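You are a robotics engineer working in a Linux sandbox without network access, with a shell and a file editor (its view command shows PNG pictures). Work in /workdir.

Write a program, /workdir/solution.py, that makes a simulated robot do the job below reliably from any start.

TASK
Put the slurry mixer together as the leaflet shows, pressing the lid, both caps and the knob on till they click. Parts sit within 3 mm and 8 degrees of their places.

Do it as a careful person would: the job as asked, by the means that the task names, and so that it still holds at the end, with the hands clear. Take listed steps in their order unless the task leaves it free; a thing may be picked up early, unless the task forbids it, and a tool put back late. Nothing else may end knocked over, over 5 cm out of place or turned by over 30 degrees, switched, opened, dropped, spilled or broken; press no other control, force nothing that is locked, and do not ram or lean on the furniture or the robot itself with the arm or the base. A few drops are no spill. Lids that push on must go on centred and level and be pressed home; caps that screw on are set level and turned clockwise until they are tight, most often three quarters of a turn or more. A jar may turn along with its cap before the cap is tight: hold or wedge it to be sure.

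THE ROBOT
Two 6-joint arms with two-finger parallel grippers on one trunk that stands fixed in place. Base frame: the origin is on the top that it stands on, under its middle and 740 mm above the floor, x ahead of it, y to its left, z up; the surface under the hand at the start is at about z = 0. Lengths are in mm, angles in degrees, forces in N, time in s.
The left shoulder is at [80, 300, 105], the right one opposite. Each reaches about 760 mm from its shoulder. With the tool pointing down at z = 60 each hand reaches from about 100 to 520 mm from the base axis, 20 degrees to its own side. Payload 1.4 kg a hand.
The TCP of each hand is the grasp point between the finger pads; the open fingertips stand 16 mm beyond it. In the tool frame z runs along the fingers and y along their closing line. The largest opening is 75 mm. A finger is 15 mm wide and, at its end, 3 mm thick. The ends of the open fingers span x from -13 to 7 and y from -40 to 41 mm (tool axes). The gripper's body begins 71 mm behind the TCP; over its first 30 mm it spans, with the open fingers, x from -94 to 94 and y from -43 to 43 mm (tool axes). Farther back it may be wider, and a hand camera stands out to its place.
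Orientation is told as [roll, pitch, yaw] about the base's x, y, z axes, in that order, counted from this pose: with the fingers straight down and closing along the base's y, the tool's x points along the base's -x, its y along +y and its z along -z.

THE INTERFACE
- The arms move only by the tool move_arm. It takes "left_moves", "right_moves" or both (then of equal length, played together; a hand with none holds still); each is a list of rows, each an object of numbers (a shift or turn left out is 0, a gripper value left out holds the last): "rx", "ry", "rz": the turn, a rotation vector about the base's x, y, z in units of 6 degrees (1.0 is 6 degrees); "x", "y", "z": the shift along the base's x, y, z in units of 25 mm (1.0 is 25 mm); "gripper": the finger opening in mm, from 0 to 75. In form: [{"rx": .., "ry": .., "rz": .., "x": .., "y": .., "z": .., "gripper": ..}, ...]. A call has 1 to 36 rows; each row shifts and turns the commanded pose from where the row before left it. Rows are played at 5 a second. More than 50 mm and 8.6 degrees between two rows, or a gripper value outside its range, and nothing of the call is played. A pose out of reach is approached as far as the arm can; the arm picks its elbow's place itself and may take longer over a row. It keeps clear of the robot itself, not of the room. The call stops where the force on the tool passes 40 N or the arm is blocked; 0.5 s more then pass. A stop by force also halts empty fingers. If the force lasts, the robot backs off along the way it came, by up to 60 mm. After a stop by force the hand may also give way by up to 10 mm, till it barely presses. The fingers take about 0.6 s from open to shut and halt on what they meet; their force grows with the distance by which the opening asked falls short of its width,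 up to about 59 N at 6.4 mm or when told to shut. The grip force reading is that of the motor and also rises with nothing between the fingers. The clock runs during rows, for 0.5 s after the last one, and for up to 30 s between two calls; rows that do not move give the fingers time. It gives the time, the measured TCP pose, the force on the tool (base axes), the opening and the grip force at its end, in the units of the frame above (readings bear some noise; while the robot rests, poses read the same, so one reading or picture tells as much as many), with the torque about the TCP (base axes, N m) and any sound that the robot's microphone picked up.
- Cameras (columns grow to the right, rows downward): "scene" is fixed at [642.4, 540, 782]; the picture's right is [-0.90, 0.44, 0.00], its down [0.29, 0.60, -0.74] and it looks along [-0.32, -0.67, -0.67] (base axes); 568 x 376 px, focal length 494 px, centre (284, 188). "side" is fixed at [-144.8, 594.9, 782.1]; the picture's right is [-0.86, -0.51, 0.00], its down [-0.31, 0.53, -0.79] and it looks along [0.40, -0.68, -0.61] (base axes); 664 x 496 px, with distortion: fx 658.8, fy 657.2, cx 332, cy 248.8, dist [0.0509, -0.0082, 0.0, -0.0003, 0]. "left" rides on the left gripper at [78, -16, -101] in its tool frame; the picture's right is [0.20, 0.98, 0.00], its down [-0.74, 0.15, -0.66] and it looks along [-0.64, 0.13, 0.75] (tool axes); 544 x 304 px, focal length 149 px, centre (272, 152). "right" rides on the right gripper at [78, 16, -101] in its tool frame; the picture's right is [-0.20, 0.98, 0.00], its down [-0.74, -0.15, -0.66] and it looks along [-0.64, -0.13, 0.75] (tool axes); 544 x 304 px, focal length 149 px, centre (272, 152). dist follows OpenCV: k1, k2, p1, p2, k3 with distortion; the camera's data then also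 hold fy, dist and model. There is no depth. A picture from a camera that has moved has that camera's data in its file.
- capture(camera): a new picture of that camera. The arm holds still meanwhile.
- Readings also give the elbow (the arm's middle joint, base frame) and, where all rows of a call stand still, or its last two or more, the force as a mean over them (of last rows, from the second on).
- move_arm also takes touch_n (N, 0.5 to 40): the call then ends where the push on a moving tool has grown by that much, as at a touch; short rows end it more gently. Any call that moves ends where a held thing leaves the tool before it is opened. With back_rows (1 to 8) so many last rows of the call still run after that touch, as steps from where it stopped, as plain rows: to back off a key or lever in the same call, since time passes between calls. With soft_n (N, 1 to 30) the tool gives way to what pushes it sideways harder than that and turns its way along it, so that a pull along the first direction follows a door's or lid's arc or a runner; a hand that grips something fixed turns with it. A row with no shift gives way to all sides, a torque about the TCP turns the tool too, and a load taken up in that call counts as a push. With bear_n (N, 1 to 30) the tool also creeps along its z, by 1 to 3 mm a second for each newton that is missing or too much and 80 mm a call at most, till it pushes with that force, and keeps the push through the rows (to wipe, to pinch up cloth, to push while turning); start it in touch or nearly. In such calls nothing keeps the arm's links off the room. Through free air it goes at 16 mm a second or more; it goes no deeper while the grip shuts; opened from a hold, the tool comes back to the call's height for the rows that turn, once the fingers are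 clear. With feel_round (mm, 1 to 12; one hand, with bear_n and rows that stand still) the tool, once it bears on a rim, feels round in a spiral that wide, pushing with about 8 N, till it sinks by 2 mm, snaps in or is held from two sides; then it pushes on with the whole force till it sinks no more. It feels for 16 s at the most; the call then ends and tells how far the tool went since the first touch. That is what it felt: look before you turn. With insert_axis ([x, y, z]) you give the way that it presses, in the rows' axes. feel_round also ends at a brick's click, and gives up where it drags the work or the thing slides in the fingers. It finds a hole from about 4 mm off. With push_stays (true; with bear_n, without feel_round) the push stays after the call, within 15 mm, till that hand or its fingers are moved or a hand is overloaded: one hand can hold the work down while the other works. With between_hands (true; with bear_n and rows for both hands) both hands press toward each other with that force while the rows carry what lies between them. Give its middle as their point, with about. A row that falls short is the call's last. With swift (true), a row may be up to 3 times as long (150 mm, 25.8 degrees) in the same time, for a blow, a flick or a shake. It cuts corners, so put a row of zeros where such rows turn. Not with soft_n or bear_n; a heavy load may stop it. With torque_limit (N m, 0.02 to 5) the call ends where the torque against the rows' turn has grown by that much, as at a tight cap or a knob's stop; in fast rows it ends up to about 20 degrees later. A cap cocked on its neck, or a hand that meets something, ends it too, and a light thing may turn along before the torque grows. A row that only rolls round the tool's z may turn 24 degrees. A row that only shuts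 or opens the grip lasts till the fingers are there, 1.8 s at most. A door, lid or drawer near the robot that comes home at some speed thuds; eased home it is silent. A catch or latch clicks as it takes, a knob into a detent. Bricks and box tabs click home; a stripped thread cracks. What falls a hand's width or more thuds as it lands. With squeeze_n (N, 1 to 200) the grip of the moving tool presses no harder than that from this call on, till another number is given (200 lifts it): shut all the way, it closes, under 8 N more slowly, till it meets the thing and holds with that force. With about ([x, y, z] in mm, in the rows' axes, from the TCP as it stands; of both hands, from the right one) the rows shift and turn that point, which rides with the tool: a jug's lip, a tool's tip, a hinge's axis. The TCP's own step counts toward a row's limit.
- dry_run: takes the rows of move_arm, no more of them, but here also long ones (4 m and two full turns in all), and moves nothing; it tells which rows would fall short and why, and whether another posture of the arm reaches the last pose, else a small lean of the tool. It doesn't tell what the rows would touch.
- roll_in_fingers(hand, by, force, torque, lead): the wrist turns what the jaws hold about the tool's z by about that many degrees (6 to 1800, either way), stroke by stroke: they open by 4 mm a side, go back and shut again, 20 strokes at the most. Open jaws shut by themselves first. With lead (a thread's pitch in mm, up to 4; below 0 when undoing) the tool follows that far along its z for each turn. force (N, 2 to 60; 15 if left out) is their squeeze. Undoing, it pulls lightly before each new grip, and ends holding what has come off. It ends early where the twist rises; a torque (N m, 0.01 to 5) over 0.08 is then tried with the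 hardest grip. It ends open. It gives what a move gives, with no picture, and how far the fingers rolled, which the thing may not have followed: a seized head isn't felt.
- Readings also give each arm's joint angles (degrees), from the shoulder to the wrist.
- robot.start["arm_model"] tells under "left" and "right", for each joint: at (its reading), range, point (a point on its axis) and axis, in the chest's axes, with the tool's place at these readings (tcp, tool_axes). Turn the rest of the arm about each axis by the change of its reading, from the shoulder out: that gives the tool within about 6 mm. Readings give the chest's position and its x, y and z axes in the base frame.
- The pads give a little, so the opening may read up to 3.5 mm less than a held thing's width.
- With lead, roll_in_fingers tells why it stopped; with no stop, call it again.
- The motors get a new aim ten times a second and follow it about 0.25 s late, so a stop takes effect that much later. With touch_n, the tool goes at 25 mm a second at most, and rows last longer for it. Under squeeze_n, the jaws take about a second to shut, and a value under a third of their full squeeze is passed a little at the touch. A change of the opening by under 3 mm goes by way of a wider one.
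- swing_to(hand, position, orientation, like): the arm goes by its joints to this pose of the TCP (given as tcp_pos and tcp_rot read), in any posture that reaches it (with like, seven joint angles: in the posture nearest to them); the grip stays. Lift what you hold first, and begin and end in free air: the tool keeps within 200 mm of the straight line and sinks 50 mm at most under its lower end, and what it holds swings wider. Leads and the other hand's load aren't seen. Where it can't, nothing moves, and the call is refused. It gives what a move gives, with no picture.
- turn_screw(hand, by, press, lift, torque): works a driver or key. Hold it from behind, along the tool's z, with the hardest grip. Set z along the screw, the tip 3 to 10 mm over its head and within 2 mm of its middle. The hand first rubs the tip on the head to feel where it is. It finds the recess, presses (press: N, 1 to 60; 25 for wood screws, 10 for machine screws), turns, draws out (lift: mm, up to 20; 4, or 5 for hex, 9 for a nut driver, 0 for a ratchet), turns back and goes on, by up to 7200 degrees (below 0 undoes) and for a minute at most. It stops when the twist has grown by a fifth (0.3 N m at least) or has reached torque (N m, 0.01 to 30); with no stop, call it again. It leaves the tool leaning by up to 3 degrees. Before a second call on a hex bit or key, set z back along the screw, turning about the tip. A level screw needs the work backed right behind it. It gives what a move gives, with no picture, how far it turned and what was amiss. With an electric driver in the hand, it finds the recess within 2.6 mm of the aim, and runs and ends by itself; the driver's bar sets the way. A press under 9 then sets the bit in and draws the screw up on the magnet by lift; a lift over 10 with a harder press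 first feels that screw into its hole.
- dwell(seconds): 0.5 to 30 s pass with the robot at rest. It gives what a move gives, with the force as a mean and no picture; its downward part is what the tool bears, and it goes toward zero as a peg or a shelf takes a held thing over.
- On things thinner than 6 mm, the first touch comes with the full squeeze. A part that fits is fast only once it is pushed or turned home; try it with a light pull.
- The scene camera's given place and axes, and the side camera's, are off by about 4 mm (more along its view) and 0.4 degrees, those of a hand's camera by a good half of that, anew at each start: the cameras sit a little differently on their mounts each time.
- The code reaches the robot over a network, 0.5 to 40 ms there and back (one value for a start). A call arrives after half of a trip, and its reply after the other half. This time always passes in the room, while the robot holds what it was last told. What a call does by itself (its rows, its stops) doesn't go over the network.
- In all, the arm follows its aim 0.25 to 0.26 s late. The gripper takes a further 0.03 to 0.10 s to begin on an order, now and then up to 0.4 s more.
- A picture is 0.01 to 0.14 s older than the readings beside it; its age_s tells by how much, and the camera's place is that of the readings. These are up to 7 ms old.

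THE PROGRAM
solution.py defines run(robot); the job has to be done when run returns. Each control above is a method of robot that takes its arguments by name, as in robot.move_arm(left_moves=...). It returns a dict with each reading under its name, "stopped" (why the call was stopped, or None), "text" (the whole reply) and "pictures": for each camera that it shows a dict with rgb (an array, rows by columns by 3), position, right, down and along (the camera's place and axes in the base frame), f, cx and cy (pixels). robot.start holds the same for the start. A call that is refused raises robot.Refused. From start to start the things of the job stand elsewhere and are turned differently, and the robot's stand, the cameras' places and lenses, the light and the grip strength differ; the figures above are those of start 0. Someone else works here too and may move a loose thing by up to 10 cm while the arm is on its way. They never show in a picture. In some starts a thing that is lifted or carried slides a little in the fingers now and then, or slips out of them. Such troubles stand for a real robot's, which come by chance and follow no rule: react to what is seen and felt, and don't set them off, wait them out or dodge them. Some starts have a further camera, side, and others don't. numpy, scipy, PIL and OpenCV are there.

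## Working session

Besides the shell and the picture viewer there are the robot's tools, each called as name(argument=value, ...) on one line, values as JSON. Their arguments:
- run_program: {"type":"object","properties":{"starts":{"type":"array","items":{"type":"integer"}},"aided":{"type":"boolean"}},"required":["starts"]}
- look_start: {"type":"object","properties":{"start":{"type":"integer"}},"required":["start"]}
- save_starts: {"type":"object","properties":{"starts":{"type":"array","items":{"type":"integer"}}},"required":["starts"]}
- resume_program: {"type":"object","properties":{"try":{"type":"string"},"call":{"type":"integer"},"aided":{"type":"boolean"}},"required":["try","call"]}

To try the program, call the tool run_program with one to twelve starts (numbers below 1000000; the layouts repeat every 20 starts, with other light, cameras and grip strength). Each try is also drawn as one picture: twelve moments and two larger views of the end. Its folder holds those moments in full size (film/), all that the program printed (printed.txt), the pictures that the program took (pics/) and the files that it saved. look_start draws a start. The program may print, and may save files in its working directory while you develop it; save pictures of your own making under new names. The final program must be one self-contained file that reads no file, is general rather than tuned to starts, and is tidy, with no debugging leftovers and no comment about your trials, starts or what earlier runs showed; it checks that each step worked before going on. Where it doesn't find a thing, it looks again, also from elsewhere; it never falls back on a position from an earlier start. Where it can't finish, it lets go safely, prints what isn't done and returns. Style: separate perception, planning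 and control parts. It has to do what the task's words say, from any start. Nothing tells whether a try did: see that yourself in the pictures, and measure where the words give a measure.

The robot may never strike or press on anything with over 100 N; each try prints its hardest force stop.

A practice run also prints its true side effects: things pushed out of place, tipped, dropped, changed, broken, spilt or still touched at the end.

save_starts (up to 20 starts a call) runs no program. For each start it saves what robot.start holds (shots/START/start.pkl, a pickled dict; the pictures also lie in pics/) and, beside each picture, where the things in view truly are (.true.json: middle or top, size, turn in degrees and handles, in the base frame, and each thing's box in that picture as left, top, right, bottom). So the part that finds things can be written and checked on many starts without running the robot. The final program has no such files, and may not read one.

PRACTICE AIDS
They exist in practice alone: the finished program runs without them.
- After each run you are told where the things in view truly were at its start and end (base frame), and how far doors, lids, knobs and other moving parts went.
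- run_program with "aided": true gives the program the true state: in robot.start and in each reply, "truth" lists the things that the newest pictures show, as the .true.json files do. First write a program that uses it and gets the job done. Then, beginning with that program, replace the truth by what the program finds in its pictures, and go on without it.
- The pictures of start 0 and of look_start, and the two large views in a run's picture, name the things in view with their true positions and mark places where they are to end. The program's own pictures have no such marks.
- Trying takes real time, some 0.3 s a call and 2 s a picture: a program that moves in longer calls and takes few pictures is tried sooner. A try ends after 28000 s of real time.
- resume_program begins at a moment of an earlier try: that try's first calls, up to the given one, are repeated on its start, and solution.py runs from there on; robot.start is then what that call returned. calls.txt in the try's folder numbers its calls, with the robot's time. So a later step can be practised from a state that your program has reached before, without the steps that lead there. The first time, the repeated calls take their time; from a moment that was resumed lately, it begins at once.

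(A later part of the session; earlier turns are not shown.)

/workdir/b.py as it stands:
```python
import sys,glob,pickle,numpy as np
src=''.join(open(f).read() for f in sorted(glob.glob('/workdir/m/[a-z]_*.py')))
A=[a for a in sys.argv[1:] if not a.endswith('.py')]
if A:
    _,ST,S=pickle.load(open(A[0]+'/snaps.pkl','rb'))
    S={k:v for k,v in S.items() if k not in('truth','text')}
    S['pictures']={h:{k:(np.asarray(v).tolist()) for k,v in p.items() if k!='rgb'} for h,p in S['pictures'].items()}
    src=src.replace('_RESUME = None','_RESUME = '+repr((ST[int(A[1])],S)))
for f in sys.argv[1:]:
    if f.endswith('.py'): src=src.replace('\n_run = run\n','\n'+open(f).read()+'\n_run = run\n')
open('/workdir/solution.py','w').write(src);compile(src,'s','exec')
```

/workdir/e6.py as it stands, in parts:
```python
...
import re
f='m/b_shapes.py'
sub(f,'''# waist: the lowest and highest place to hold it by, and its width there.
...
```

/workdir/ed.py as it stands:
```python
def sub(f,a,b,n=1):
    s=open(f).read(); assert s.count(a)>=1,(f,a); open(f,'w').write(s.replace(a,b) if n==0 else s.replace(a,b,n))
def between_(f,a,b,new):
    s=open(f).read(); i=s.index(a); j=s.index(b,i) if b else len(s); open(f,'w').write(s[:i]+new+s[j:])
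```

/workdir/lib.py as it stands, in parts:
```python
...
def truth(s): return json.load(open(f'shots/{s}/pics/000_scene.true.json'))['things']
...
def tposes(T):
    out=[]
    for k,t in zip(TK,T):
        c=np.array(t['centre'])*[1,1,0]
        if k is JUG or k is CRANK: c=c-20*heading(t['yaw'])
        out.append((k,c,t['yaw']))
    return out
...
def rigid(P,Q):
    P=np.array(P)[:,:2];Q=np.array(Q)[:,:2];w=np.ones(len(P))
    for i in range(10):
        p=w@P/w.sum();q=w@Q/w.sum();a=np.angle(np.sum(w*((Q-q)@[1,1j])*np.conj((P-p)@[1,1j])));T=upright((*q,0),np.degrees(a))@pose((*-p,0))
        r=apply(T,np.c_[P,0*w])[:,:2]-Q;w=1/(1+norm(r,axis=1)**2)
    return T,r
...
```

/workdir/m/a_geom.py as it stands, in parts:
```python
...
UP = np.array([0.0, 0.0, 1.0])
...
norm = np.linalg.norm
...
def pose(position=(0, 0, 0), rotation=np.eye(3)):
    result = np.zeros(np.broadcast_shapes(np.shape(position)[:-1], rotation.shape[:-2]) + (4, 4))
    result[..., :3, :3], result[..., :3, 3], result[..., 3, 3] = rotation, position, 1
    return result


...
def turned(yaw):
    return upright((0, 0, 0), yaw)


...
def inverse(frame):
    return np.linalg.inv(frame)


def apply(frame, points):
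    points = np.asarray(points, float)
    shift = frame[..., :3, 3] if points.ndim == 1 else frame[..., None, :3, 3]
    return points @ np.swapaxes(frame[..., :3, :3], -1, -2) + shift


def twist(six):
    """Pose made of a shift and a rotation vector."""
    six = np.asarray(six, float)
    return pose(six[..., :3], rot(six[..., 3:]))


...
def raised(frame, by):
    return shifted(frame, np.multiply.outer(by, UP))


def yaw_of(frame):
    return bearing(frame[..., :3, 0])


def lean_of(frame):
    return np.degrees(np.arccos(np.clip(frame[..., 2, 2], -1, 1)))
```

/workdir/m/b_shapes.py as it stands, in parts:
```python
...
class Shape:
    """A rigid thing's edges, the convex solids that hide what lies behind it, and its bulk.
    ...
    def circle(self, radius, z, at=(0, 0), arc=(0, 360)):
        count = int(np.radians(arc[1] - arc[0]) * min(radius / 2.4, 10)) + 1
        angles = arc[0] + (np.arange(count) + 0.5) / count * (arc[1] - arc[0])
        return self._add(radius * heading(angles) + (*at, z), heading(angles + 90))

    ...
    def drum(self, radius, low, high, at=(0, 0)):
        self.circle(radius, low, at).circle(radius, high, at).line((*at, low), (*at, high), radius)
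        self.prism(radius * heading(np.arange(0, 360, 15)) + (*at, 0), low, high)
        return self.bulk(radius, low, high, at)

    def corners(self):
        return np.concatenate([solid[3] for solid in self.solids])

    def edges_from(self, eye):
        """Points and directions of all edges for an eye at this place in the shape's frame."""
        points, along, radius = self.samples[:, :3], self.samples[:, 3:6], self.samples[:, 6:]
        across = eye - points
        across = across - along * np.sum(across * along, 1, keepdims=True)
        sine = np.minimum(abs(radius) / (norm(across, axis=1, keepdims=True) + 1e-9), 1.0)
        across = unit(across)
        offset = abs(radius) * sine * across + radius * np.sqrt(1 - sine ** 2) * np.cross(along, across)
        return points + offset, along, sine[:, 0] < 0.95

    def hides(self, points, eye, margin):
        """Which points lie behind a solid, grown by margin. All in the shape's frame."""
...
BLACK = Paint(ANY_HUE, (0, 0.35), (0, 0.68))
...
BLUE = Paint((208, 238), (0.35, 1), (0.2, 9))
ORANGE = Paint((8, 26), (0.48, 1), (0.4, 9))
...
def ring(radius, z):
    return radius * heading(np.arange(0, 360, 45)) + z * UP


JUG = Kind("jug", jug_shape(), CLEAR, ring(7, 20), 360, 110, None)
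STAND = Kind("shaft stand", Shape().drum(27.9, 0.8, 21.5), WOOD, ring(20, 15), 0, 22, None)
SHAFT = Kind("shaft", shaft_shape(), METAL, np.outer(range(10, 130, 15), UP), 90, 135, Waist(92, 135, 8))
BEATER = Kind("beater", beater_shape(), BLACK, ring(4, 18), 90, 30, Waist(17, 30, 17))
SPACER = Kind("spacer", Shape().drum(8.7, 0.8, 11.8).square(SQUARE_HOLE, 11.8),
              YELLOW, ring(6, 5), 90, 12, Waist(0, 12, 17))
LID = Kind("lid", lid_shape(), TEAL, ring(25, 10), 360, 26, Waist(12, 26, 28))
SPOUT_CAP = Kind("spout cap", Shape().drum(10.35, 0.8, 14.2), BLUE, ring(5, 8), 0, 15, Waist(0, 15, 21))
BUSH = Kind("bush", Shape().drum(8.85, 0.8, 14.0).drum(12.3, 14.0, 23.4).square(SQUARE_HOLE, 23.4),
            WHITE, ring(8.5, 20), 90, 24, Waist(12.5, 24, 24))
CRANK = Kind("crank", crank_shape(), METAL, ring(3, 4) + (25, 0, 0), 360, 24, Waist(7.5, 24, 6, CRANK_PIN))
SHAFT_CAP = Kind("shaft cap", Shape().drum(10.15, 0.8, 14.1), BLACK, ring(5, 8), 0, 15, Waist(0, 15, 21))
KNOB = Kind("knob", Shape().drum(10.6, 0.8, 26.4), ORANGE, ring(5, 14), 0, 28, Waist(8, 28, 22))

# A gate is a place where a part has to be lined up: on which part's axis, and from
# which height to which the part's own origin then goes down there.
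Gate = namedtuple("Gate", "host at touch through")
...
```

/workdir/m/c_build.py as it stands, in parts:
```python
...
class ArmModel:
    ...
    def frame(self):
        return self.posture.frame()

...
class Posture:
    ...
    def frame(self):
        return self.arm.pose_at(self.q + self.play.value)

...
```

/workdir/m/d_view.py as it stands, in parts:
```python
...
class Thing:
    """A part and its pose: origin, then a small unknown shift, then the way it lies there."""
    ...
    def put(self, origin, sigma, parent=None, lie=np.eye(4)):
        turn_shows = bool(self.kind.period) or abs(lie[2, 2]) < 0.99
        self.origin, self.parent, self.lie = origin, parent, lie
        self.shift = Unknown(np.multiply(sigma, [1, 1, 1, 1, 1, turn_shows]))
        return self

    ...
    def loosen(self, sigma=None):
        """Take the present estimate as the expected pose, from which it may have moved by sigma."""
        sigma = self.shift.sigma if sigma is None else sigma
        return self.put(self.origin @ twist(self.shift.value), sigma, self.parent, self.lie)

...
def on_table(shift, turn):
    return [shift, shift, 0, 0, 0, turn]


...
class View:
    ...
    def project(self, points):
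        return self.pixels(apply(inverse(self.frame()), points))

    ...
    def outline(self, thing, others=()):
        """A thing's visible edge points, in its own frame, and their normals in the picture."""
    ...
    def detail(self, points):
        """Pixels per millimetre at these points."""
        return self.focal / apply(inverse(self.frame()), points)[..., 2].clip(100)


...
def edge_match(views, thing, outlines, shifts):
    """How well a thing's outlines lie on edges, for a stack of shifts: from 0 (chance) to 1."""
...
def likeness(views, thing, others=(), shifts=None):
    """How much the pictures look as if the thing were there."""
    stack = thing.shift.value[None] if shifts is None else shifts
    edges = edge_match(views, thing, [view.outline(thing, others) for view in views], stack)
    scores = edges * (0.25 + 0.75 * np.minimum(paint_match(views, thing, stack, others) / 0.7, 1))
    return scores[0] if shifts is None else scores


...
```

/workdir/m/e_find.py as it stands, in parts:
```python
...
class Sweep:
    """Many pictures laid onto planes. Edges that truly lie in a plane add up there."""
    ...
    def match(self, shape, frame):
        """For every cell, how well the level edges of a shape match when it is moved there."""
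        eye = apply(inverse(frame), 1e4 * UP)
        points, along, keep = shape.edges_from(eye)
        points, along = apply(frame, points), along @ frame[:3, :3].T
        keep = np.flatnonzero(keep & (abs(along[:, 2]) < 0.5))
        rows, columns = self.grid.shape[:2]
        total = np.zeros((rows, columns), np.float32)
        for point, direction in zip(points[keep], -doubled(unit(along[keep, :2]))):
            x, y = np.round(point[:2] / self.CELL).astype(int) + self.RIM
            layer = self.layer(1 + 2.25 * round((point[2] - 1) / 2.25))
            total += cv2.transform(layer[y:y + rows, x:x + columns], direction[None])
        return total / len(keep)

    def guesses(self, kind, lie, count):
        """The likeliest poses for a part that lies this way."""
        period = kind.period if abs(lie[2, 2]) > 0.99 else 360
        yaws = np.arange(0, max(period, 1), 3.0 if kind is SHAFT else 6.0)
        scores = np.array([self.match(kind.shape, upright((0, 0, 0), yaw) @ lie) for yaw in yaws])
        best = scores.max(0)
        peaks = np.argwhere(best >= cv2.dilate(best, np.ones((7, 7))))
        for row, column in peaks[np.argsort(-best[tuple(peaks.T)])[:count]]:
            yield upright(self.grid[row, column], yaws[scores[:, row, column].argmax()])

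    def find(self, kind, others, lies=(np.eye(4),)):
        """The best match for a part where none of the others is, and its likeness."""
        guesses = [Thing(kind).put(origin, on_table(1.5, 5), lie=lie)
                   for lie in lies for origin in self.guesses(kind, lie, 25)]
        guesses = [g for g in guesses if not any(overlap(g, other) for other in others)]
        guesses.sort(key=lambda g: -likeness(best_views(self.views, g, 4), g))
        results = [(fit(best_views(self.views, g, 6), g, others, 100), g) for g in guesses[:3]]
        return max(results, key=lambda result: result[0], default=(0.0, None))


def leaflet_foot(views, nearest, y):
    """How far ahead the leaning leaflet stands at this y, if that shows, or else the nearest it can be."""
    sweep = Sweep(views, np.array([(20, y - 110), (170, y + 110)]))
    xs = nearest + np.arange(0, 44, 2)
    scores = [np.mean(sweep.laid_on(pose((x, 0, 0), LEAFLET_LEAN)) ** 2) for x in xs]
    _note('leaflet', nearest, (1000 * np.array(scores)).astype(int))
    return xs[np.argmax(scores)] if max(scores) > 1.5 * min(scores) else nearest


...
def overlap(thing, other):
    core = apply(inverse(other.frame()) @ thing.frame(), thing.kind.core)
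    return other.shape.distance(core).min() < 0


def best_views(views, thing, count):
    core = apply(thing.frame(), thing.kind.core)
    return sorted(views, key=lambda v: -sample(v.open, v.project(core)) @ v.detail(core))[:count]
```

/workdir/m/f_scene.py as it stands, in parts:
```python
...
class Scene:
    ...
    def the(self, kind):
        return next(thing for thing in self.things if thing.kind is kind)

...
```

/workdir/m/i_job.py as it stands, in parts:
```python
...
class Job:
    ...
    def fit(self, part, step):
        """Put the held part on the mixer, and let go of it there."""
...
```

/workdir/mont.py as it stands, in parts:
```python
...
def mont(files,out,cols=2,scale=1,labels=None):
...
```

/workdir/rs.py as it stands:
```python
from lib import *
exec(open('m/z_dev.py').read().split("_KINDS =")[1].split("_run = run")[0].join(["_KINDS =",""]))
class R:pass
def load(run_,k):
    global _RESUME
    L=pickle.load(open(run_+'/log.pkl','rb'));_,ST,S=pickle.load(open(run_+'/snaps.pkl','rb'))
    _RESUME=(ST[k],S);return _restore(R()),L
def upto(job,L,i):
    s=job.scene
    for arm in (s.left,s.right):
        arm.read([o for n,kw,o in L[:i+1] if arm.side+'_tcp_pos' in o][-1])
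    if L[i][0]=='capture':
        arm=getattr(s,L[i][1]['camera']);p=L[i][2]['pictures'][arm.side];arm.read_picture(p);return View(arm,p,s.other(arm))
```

```bash
cd /workdir && python3 b.py && cat > lt.py <<'E'
from rs import *
NM={SHAFT:'square shaft',BEATER:'wire beater',SPACER:'beater spacer',LID:'mixer lid',SPOUT_CAP:'spout cap',BUSH:'shaft bush',CRANK:'mixer crank',SHAFT_CAP:'shaft cap',KNOB:'crank knob'}
def last_tour(run_):
    ST=pickle.load(open('runs/'+run_+'/snaps.pkl','rb'))[1]
    job,L=load('runs/'+run_,min(ST));s=job.scene
    T0=tposes(truth(int(run_.split('start')[1])%20))
    P=[(c,s.the(k).position) for k,c,y in T0 if k is not BEATER and k is not CRANK]
    G,_=rigid([a for a,b in P],[b for a,b in P])
    job,L=load('runs/'+run_,max(ST))
    V=[upto(job,L,i) for i in range(max(ST)+1,len(L)) if L[i][0]=='capture']
    T={}
    for n,kw,o in L[max(ST):]:
        for t in o.get('truth',[]):
            if t['name']!='wire beater' or t['tilt']>10 or t['name'] not in T: T[t['name']]=t
    return job,V,{k:(apply(G,T[n]['centre']),T[n]['tilt'],T[n]['yaw']) for k,n in NM.items() if n in T}
E
cat > d8.py <<'E'
from lt import *
ims=[];lab=[]
for r in ('023_start8','023_start10','023_start3'):
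    job,V,T=last_tour(r)
    for k,(c,tilt,yaw) in T.items():
        if tilt>10 and k not in(SHAFT,) or (k is SHAFT_CAP and r.endswith('8')):
            t=Thing(SPACER).put(pose(c-5*UP),np.zeros(6))
            for v in best_views(V,t,6):
                u=v.project(c);h=18
                im=cv2.getRectSubPix(v.rgb,(2*h,2*h),tuple(u.astype(float)))
                ims.append((255*(im[...,::-1]/255)**.7).astype('u1'));lab.append(f'{k.name} {tilt}')
mont(ims,'v/a.png',12,4,lab)
E
timeout 300 python3 d8.py
```

```text
(no output)
```

View /workdir/v/a.png

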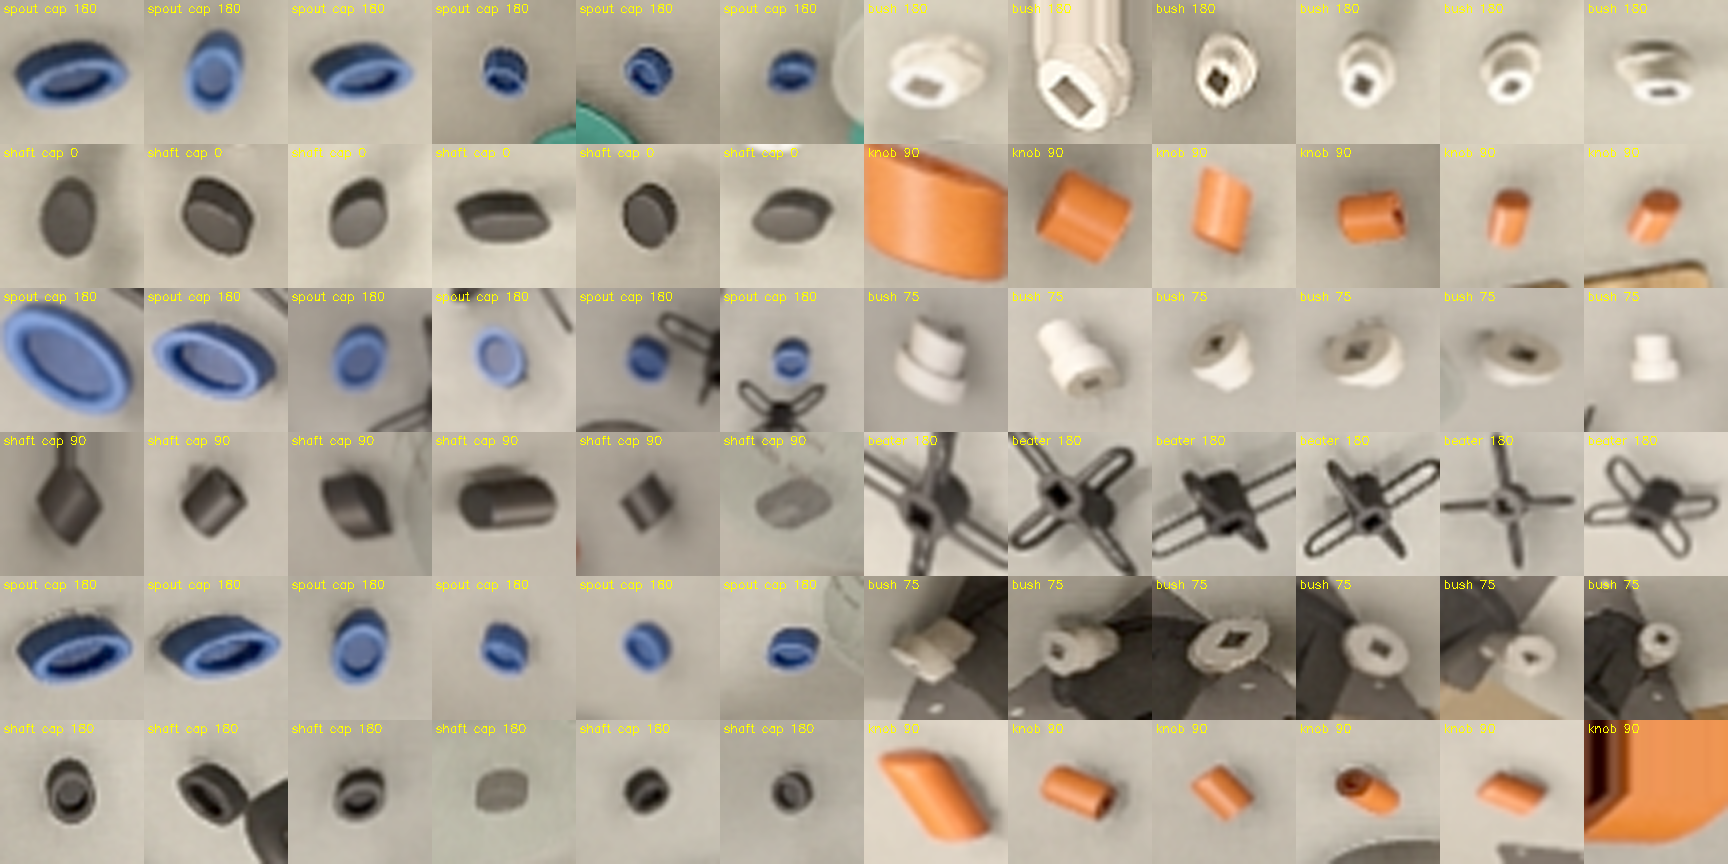

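```bash
cd /workdir && rm -rf bak/m6 && cp -r m bak/m6 && cat > e1.py <<'E'
from ed import *
f='m/b_shapes.py'
sub(f,'''Shape().drum(10.35, 0.8, 14.2), BLUE, ''','''Shape().drum(10.35, 0.8, 14.2).circle(7.2, 0.8),
                 BLUE, ''')
sub(f,'''Shape().drum(10.15, 0.8, 14.1), BLACK, ''','''Shape().drum(10.15, 0.8, 14.1).circle(6.6, 0.8),
                 BLACK, ''')
sub(f,'''Shape().drum(10.6, 0.8, 26.4), ORANGE, ''','''Shape().drum(10.6, 0.8, 26.4).circle(5.0, 0.8),
            ORANGE, ''')
sub(f,'''
# A gate is''','''# The leans at which the parts that tumble easily come to rest after a fall.
TUMBLES = {SPACER: [90], BUSH: [75, 90, 180], SPOUT_CAP: [90, 180], SHAFT_CAP: [90, 180], KNOB: [90, 180]}

# A gate is''')
between_(f,'''    def corners(self''','''    def edges_from''','''    def grounded(self, frame):
        """A pose raised or lowered until the shape rests on the table."""
        return raised(frame, 0.5 - apply(frame, self.samples[:, :3])[:, 2].min())

''')
f='m/e_find.py'
sub(f,'''        points, along = apply(frame, points), along''','''        eyes = apply(inverse(frame), ring(300, 300))
        keep &= ~np.all([shape.hides(points, eye, -0.35) for eye in eyes], 0)
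        points, along = apply(frame, points), along''')
sub(f,'''        eye = apply(inverse(frame), 1e4 * UP)
        points, along, keep = shape.edges_from(eye)''','''        points, along, keep = shape.edges_from(apply(inverse(frame), 1e4 * UP))''')
sub(f,'3.0 if kind is SHAFT else 6.0','6.0')
between_(f,'''    def find(self''','''def leaflet_foot''','''    def find(self, kind, others, lie=np.eye(4)):
        """The likeness of the best match for a part where none of the others is, and that match."""
        guesses = [Thing(kind).put(origin, on_table(1.5, 5), lie=lie) for origin in self.guesses(kind, lie, 25)]
        guesses = [g for g in guesses if not any(overlap(g, other) for other in others)]
        guesses.sort(key=lambda g: -likeness(best_views(self.views, g, 4), g))
        results = [(fit(best_views(self.views, g, 6), g, others, 100), g) for g in guesses[:3]]
        return max(results, key=lambda result: result[0], default=(0.0, None))

    def find_fallen(self, kind, others):
        """The same for a part that may have tumbled. It is taken to lie the way that explains the most edges."""
        lies = [np.eye(4)] + [kind.shape.grounded(twist((0, 0, 0, 0, lean, 0)) @ pose(-kind.height / 2 * UP))
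                              for lean in TUMBLES.get(kind, [])]
        score, best = max((self.find(kind, others, lie) for lie in lies), key=lambda result: result[0])
        if kind not in TUMBLES or best is None:
            return score, best
        views, origin = best_views(self.views, best, 10), best.loosen().origin
        rivals = [Thing(kind).put(origin @ turned(yaw), on_table(2, 20), lie=lie)
                  for lie in lies for yaw in range(0, 360, 360 if abs(lie[2, 2]) > 0.99 else 60)]
        results = [(fit(views, rival, others, 150), rival) for rival in rivals]
        _note('rivals', [(round(lean_of(r.frame())), round(yaw_of(r.loosen().origin)), round(float(s), 2), round((s - 0.25) * edge_length(views, r, others))) for s, r in results])
        return max(results, key=lambda result: (result[0] - 0.25) * edge_length(views, result[1], others))


def edge_length(views, thing, others):
    """How much of a thing's edges the pictures show, weighted as in edge_match."""
    return sum(np.sum(v.detail(apply(thing.frame(), v.outline(thing, others)[0])) ** 2) for v in views)


''')
E
python3 e1.py; grep -n "corners()" m/*.py lib.py; cat > d9.py <<'E'
from lt import *
def _note(a,R=None,*b):
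    if a=='rivals': print('     ',sorted(R,key=lambda r:-r[3])[:4],R[0])
for r in sys.argv[2:]:
    job,V,T=last_tour(r);s=job.scene
    V=V[:int(sys.argv[1])];sw=Sweep(V)
    for k,(c,tilt,yaw) in T.items():
        if k in TUMBLES and c[2]>0:
            t0=time.time();sc,t=sw.find_fallen(k,[x for x in s.things if x.kind in(JUG,STAND)])
            err=norm(apply(t.frame(),k.height/2*UP)-c)
            print(r,k.name,'true',tilt,'found',round(lean_of(t.frame())),'%.2f err %.1f  %.0fs'%(sc,err,time.time()-t0),'' if abs(tilt%(180 if k is SPACER else 360)-lean_of(t.frame()))<20 and err<4 else 'WRONG',flush=True)
E
(timeout 560 python3 d9.py 13 023_start8 023_start10 > o1.txt & timeout 560 python3 d9.py 13 023_start3 023_start16 >o2.txt; wait; cat o1.txt o2.txt)
```

```text
rivals [(0, 15, 0.61, 46), (90, 13, 0.28, 3), (90, 68, 0.35, 10), (90, 150, 0.21, -4), (90, 160, 0.28, 3), (90, -110, 0.32, 8), (90, -55, 0.24, -1)]
023_start8 spacer true 0 found 0 0.61 err 1.0  5s 
rivals [(0, 0, 0.76, 51), (90, -31, 0.37, 13), (90, 55, 0.31, 8), (90, 124, 0.41, 20), (90, -174, 0.27, 3), (90, -123, 0.3, 5), (90, -39, 0.4, 16), (180, 0, 0.76, 68)]
023_start8 spout cap true 180 found 180 0.76 err 1.1  5s 
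rivals [(0, 35, 0.37, 18), (75, 43, 0.2, -7), (75, 73, 0.21, -6), (75, 122, 0.23, -3), (75, -129, 0.2, -7), (75, -117, 0.19, -9), (75, -61, 0.18, -11), (90, 40, 0.2, -8), (90, 87, 0.2, -8), (90, 151, 0.12, -21), (90, -162, 0.13, -21), (90, -86, 0.16, -15), (90, -40, 0.14, -19), (180, 19, 0.52, 45)]
023_start8 bush true 180 found 180 0.52 err 0.5  11s 
rivals [(0, 0, 0.81, 63), (90, -28, 0.36, 13), (90, 66, 0.33, 12), (90, 133, 0.4, 20), (90, -170, 0.3, 7), (90, -107, 0.38, 16), (90, -45, 0.36, 14), (180, 0, 0.68, 65)]
023_start8 shaft cap true 0 found 180 0.68 err 1.1  5s WRONG
rivals [(0, 64, 0.23, -3), (90, 65, 0.68, 55), (90, 84, 0.43, 24), (90, 167, 0.31, 8), (90, -114, 0.7, 58), (90, -99, 0.48, 30), (90, -10, 0.31, 7), (180, 64, 0.19, -9)]
023_start8 knob true 90 found 90 0.70 err 0.9  5s 
rivals [(0, 1, 0.64, 50), (90, 14, 0.27, 2), (90, 63, 0.29, 4), (90, 126, 0.21, -5), (90, -148, 0.28, 4), (90, -103, 0.28, 3), (90, -55, 0.24, -1)]
023_start10 spacer true 0 found 0 0.64 err 0.2  5s 
rivals [(0, 0, 0.74, 73), (90, -1, 0.27, 3), (90, 67, 0.35, 16), (90, 111, 0.26, 3), (90, 175, 0.22, -5), (90, -111, 0.38, 23), (90, -60, 0.32, 12), (180, 0, 0.73, 96)]
023_start10 spout cap true 180 found 180 0.73 err 0.9  5s 
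rivals [(0, 11, 0.3, 6), (75, 21, 0.13, -18), (75, 89, 0.11, -20), (75, 137, 0.16, -13), (75, -129, 0.13, -18), (75, -91, 0.19, -8), (75, -54, 0.14, -16), (90, 24, 0.1, -21), (90, 75, 0.13, -19), (90, 141, 0.16, -13), (90, -161, 0.14, -17), (90, -76, 0.12, -19), (90, -36, 0.11, -20), (180, 15, 0.42, 26)]
023_start10 bush true 75 found 180 0.42 err 318.0  10s WRONG
rivals [(0, 0, 0.59, 36), (90, 22, 0.58, 41), (90, 23, 0.58, 41), (90, 115, 0.45, 27), (90, -158, 0.55, 38), (90, -157, 0.55, 38), (90, -57, 0.42, 22), (180, 0, 0.49, 34)]
023_start10 shaft cap true 90 found 90 0.58 err 0.8  5s 
rivals [(0, 0, 0.78, 57), (90, -32, 0.3, 6), (90, 59, 0.42, 17), (90, 106, 0.32, 8), (90, 144, 0.3, 6), (90, -121, 0.45, 22), (90, -75, 0.3, 5), (180, 0, 0.71, 58)]
023_start10 knob true 0 found 180 0.71 err 1.2  5s WRONG
rivals [(0, 69, 0.72, 62), (90, 56, 0.29, 5), (90, 126, 0.27, 2), (90, 150, 0.35, 11), (90, -126, 0.28, 4), (90, -50, 0.33, 10), (90, -21, 0.32, 8)]
023_start3 spacer true 0 found 0 0.72 err 0.6  5s 
rivals [(0, 0, 0.79, 58), (90, -25, 0.32, 8), (90, 63, 0.36, 15), (90, 141, 0.37, 16), (90, -170, 0.29, 5), (90, -114, 0.37, 14), (90, -43, 0.39, 16), (180, 0, 0.77, 75)]
023_start3 spout cap true 180 found 180 0.77 err 1.0  5s 
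rivals [(0, 40, 0.15, -9), (75, 43, 0.54, 25), (75, 44, 0.54, 25), (75, 159, 0.12, -12), (75, -143, 0.1, -15), (75, -71, 0.14, -10), (75, 42, 0.54, 26), (90, 47, 0.42, 16), (90, 48, 0.42, 15), (90, 159, 0.17, -8), (90, -152, 0.16, -8), (90, -98, 0.12, -12), (90, -14, 0.09, -15), (180, 42, 0.22, -3)]
023_start3 bush true 75 found 75 0.54 err 0.2  11s 
rivals [(0, 0, 0.76, 61), (90, 9, 0.43, 28), (90, 68, 0.4, 23), (90, 116, 0.42, 22), (90, -173, 0.45, 26), (90, -116, 0.42, 22), (90, -58, 0.43, 26), (180, 0, 0.72, 74)]
023_start3 shaft cap true 180 found 180 0.72 err 0.9  5s 
rivals [(0, 142, 0.26, 0), (90, 142, 0.69, 30), (90, -150, 0.22, -3), (90, -96, 0.25, 0), (90, -38, 0.71, 28), (90, -17, 0.35, 6), (90, 85, 0.23, -1), (180, 142, 0.23, -2)]
023_start3 knob true 90 found 90 0.69 err 1.2  4s 
rivals [(0, 64, 0.65, 50), (90, 58, 0.34, 10), (90, 125, 0.28, 4), (90, -170, 0.23, -3), (90, -121, 0.32, 7), (90, -53, 0.27, 2), (90, -14, 0.23, -3)]
023_start16 spacer true 180 found 0 0.65 err 0.2  5s 
rivals [(0, 0, 0.75, 52), (90, -15, 0.28, 4), (90, 82, 0.35, 14), (90, 132, 0.37, 16), (90, -166, 0.29, 5), (90, -130, 0.34, 11), (90, -50, 0.28, 4), (180, 0, 0.71, 64)]
023_start16 spout cap true 0 found 180 0.71 err 0.9  5s WRONG
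rivals [(0, 0, 0.78, 76), (90, 5, 0.31, 11), (90, 71, 0.29, 6), (90, 123, 0.34, 15), (90, -175, 0.32, 11), (90, -119, 0.28, 5), (90, -65, 0.33, 15), (180, 0, 0.65, 76)]
023_start16 shaft cap true 0 found 180 0.65 err 1.0  5s WRONG
rivals [(0, 0, 0.81, 90), (90, -9, 0.33, 14), (90, 81, 0.32, 11), (90, 89, 0.31, 10), (90, 180, 0.26, 3), (90, -99, 0.33, 15), (90, -60, 0.23, -4), (180, 0, 0.7, 88)]
023_start16 knob true 0 found 0 0.81 err 0.6  5s 
```

```bash
cd /workdir && ls && ls m bak runs | head -150 && wc -l m/*.py && diff -r m bak/m6 | head -300
```

```text
b.py
bak
cal1.py
cal2.py
cal3.py
cq.py
cq2.py
cq3.py
d1.py
d2.py
d3.py
d4.py
d5.py
d6.py
d7.py
d8.py
d9.py
dev.py
e1.py
e2.py
e3.py
e4.py
e5.py
e6.py
e7.py
ed.py
lib.py
lt.py
m
mont.py
n.sh
o1.txt
o2.txt
old
p1.py
pics
rp.py
rs.py
runs
shots
shp.py
sn.py
solution.py
src
st.py
start0
t.py
t1.py
t10.py
t11.py
t12.py
t13.py
t14.py
t15.py
t16.py
t17.py
t18.py
t19.py
t2.py
t20.py
t21.py
t22.py
t23.py
t24.py
t3.py
t4.py
t5.py
t6.py
t7.py
t8.py
t9.py
td.py
tr.py
v
x_drop.py
bak:
m1
m2
m3
m4
m5
m6

m:
a_geom.py
b_shapes.py
c_build.py
d_view.py
e_find.py
f_scene.py
g_plan.py
h_control.py
i_job.py
z_dev.py

runs:
002_start0
003_start0
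003_start1
004_start0
005_start0
005_start13
005_start3
005_start7
006_start9
007_start0
008_start0
008_start5
008_start8
009_start8
010_start0
011_start0
012_start0
013_start0
014_start0
015_start0
016_start1
016_start2
016_start3
016_start4
016_start5
016_start6
016_start7
016_start8
017_start2
018_start2
018_start3
018_start5
018_start6
018_start7
018_start8
019_start14
019_start2
019_start3
019_start6
019_start7
019_start8
020_start12
020_start14
020_start2
020_start3
020_start9
021_start0
021_start1
021_start10
021_start11
021_start14
021_start15
021_start4
021_start5
022_start13
022_start16
022_start17
022_start18
022_start19
022_start22
022_start26
022_start27
023_start10
023_start16
023_start3
023_start8
   127 m/a_geom.py
   223 m/b_shapes.py
   195 m/c_build.py
   317 m/d_view.py
   146 m/e_find.py
   182 m/f_scene.py
   268 m/g_plan.py
   149 m/h_control.py
   419 m/i_job.py
    64 m/z_dev.py
  2090 total
diff -r m/b_shapes.py bak/m6/b_shapes.py
61,63c61,62
<     def grounded(self, frame):
<         """A pose raised or lowered until the shape rests on the table."""
<         return raised(frame, 0.5 - apply(frame, self.samples[:, :3])[:, 2].min())
---
>     def corners(self):
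>         return np.concatenate([solid[3] for solid in self.solids])
191,192c190
< SPOUT_CAP = Kind("spout cap", Shape().drum(10.35, 0.8, 14.2).circle(7.2, 0.8),
<                  BLUE, ring(5, 8), 0, 15, Waist(0, 15, 21))
---
> SPOUT_CAP = Kind("spout cap", Shape().drum(10.35, 0.8, 14.2), BLUE, ring(5, 8), 0, 15, Waist(0, 15, 21))
196,201c194,195
< SHAFT_CAP = Kind("shaft cap", Shape().drum(10.15, 0.8, 14.1).circle(6.6, 0.8),
<                  BLACK, ring(5, 8), 0, 15, Waist(0, 15, 21))
< KNOB = Kind("knob", Shape().drum(10.6, 0.8, 26.4).circle(5.0, 0.8),
<             ORANGE, ring(5, 14), 0, 28, Waist(8, 28, 22))
< # The leans at which the parts that tumble easily come to rest after a fall.
< TUMBLES = {SPACER: [90], BUSH: [75, 90, 180], SPOUT_CAP: [90, 180], SHAFT_CAP: [90, 180], KNOB: [90, 180]}
---
> SHAFT_CAP = Kind("shaft cap", Shape().drum(10.15, 0.8, 14.1), BLACK, ring(5, 8), 0, 15, Waist(0, 15, 21))
> KNOB = Kind("knob", Shape().drum(10.6, 0.8, 26.4), ORANGE, ring(5, 14), 0, 28, Waist(8, 28, 22))
diff -r m/e_find.py bak/m6/e_find.py
72,74c72,73
<         points, along, keep = shape.edges_from(apply(inverse(frame), 1e4 * UP))
<         eyes = apply(inverse(frame), ring(300, 300))
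<         keep &= ~np.all([shape.hides(points, eye, -0.35) for eye in eyes], 0)
---
>         eye = apply(inverse(frame), 1e4 * UP)
>         points, along, keep = shape.edges_from(eye)
88c87
<         yaws = np.arange(0, max(period, 1), 6.0)
---
>         yaws = np.arange(0, max(period, 1), 3.0 if kind is SHAFT else 6.0)
95,97c94,97
<     def find(self, kind, others, lie=np.eye(4)):
<         """The likeness of the best match for a part where none of the others is, and that match."""
<         guesses = [Thing(kind).put(origin, on_table(1.5, 5), lie=lie) for origin in self.guesses(kind, lie, 25)]
---
>     def find(self, kind, others, lies=(np.eye(4),)):
>         """The best match for a part where none of the others is, and its likeness."""
>         guesses = [Thing(kind).put(origin, on_table(1.5, 5), lie=lie)
>                    for lie in lies for origin in self.guesses(kind, lie, 25)]
102,120d101
< 
<     def find_fallen(self, kind, others):
<         """The same for a part that may have tumbled. It is taken to lie the way that explains the most edges."""
<         lies = [np.eye(4)] + [kind.shape.grounded(twist((0, 0, 0, 0, lean, 0)) @ pose(-kind.height / 2 * UP))
<                               for lean in TUMBLES.get(kind, [])]
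<         score, best = max((self.find(kind, others, lie) for lie in lies), key=lambda result: result[0])
<         if kind not in TUMBLES or best is None:
<             return score, best
<         views, origin = best_views(self.views, best, 10), best.loosen().origin
<         rivals = [Thing(kind).put(origin @ turned(yaw), on_table(2, 20), lie=lie)
<                   for lie in lies for yaw in range(0, 360, 360 if abs(lie[2, 2]) > 0.99 else 60)]
<         results = [(fit(views, rival, others, 150), rival) for rival in rivals]
<         _note('rivals', [(round(lean_of(r.frame())), round(yaw_of(r.loosen().origin)), round(float(s), 2), round((s - 0.25) * edge_length(views, r, others))) for s, r in results])
<         return max(results, key=lambda result: (result[0] - 0.25) * edge_length(views, result[1], others))
< 
< 
< def edge_length(views, thing, others):
<     """How much of a thing's edges the pictures show, weighted as in edge_match."""
<     return sum(np.sum(v.detail(apply(thing.frame(), v.outline(thing, others)[0])) ** 2) for v in views)
```

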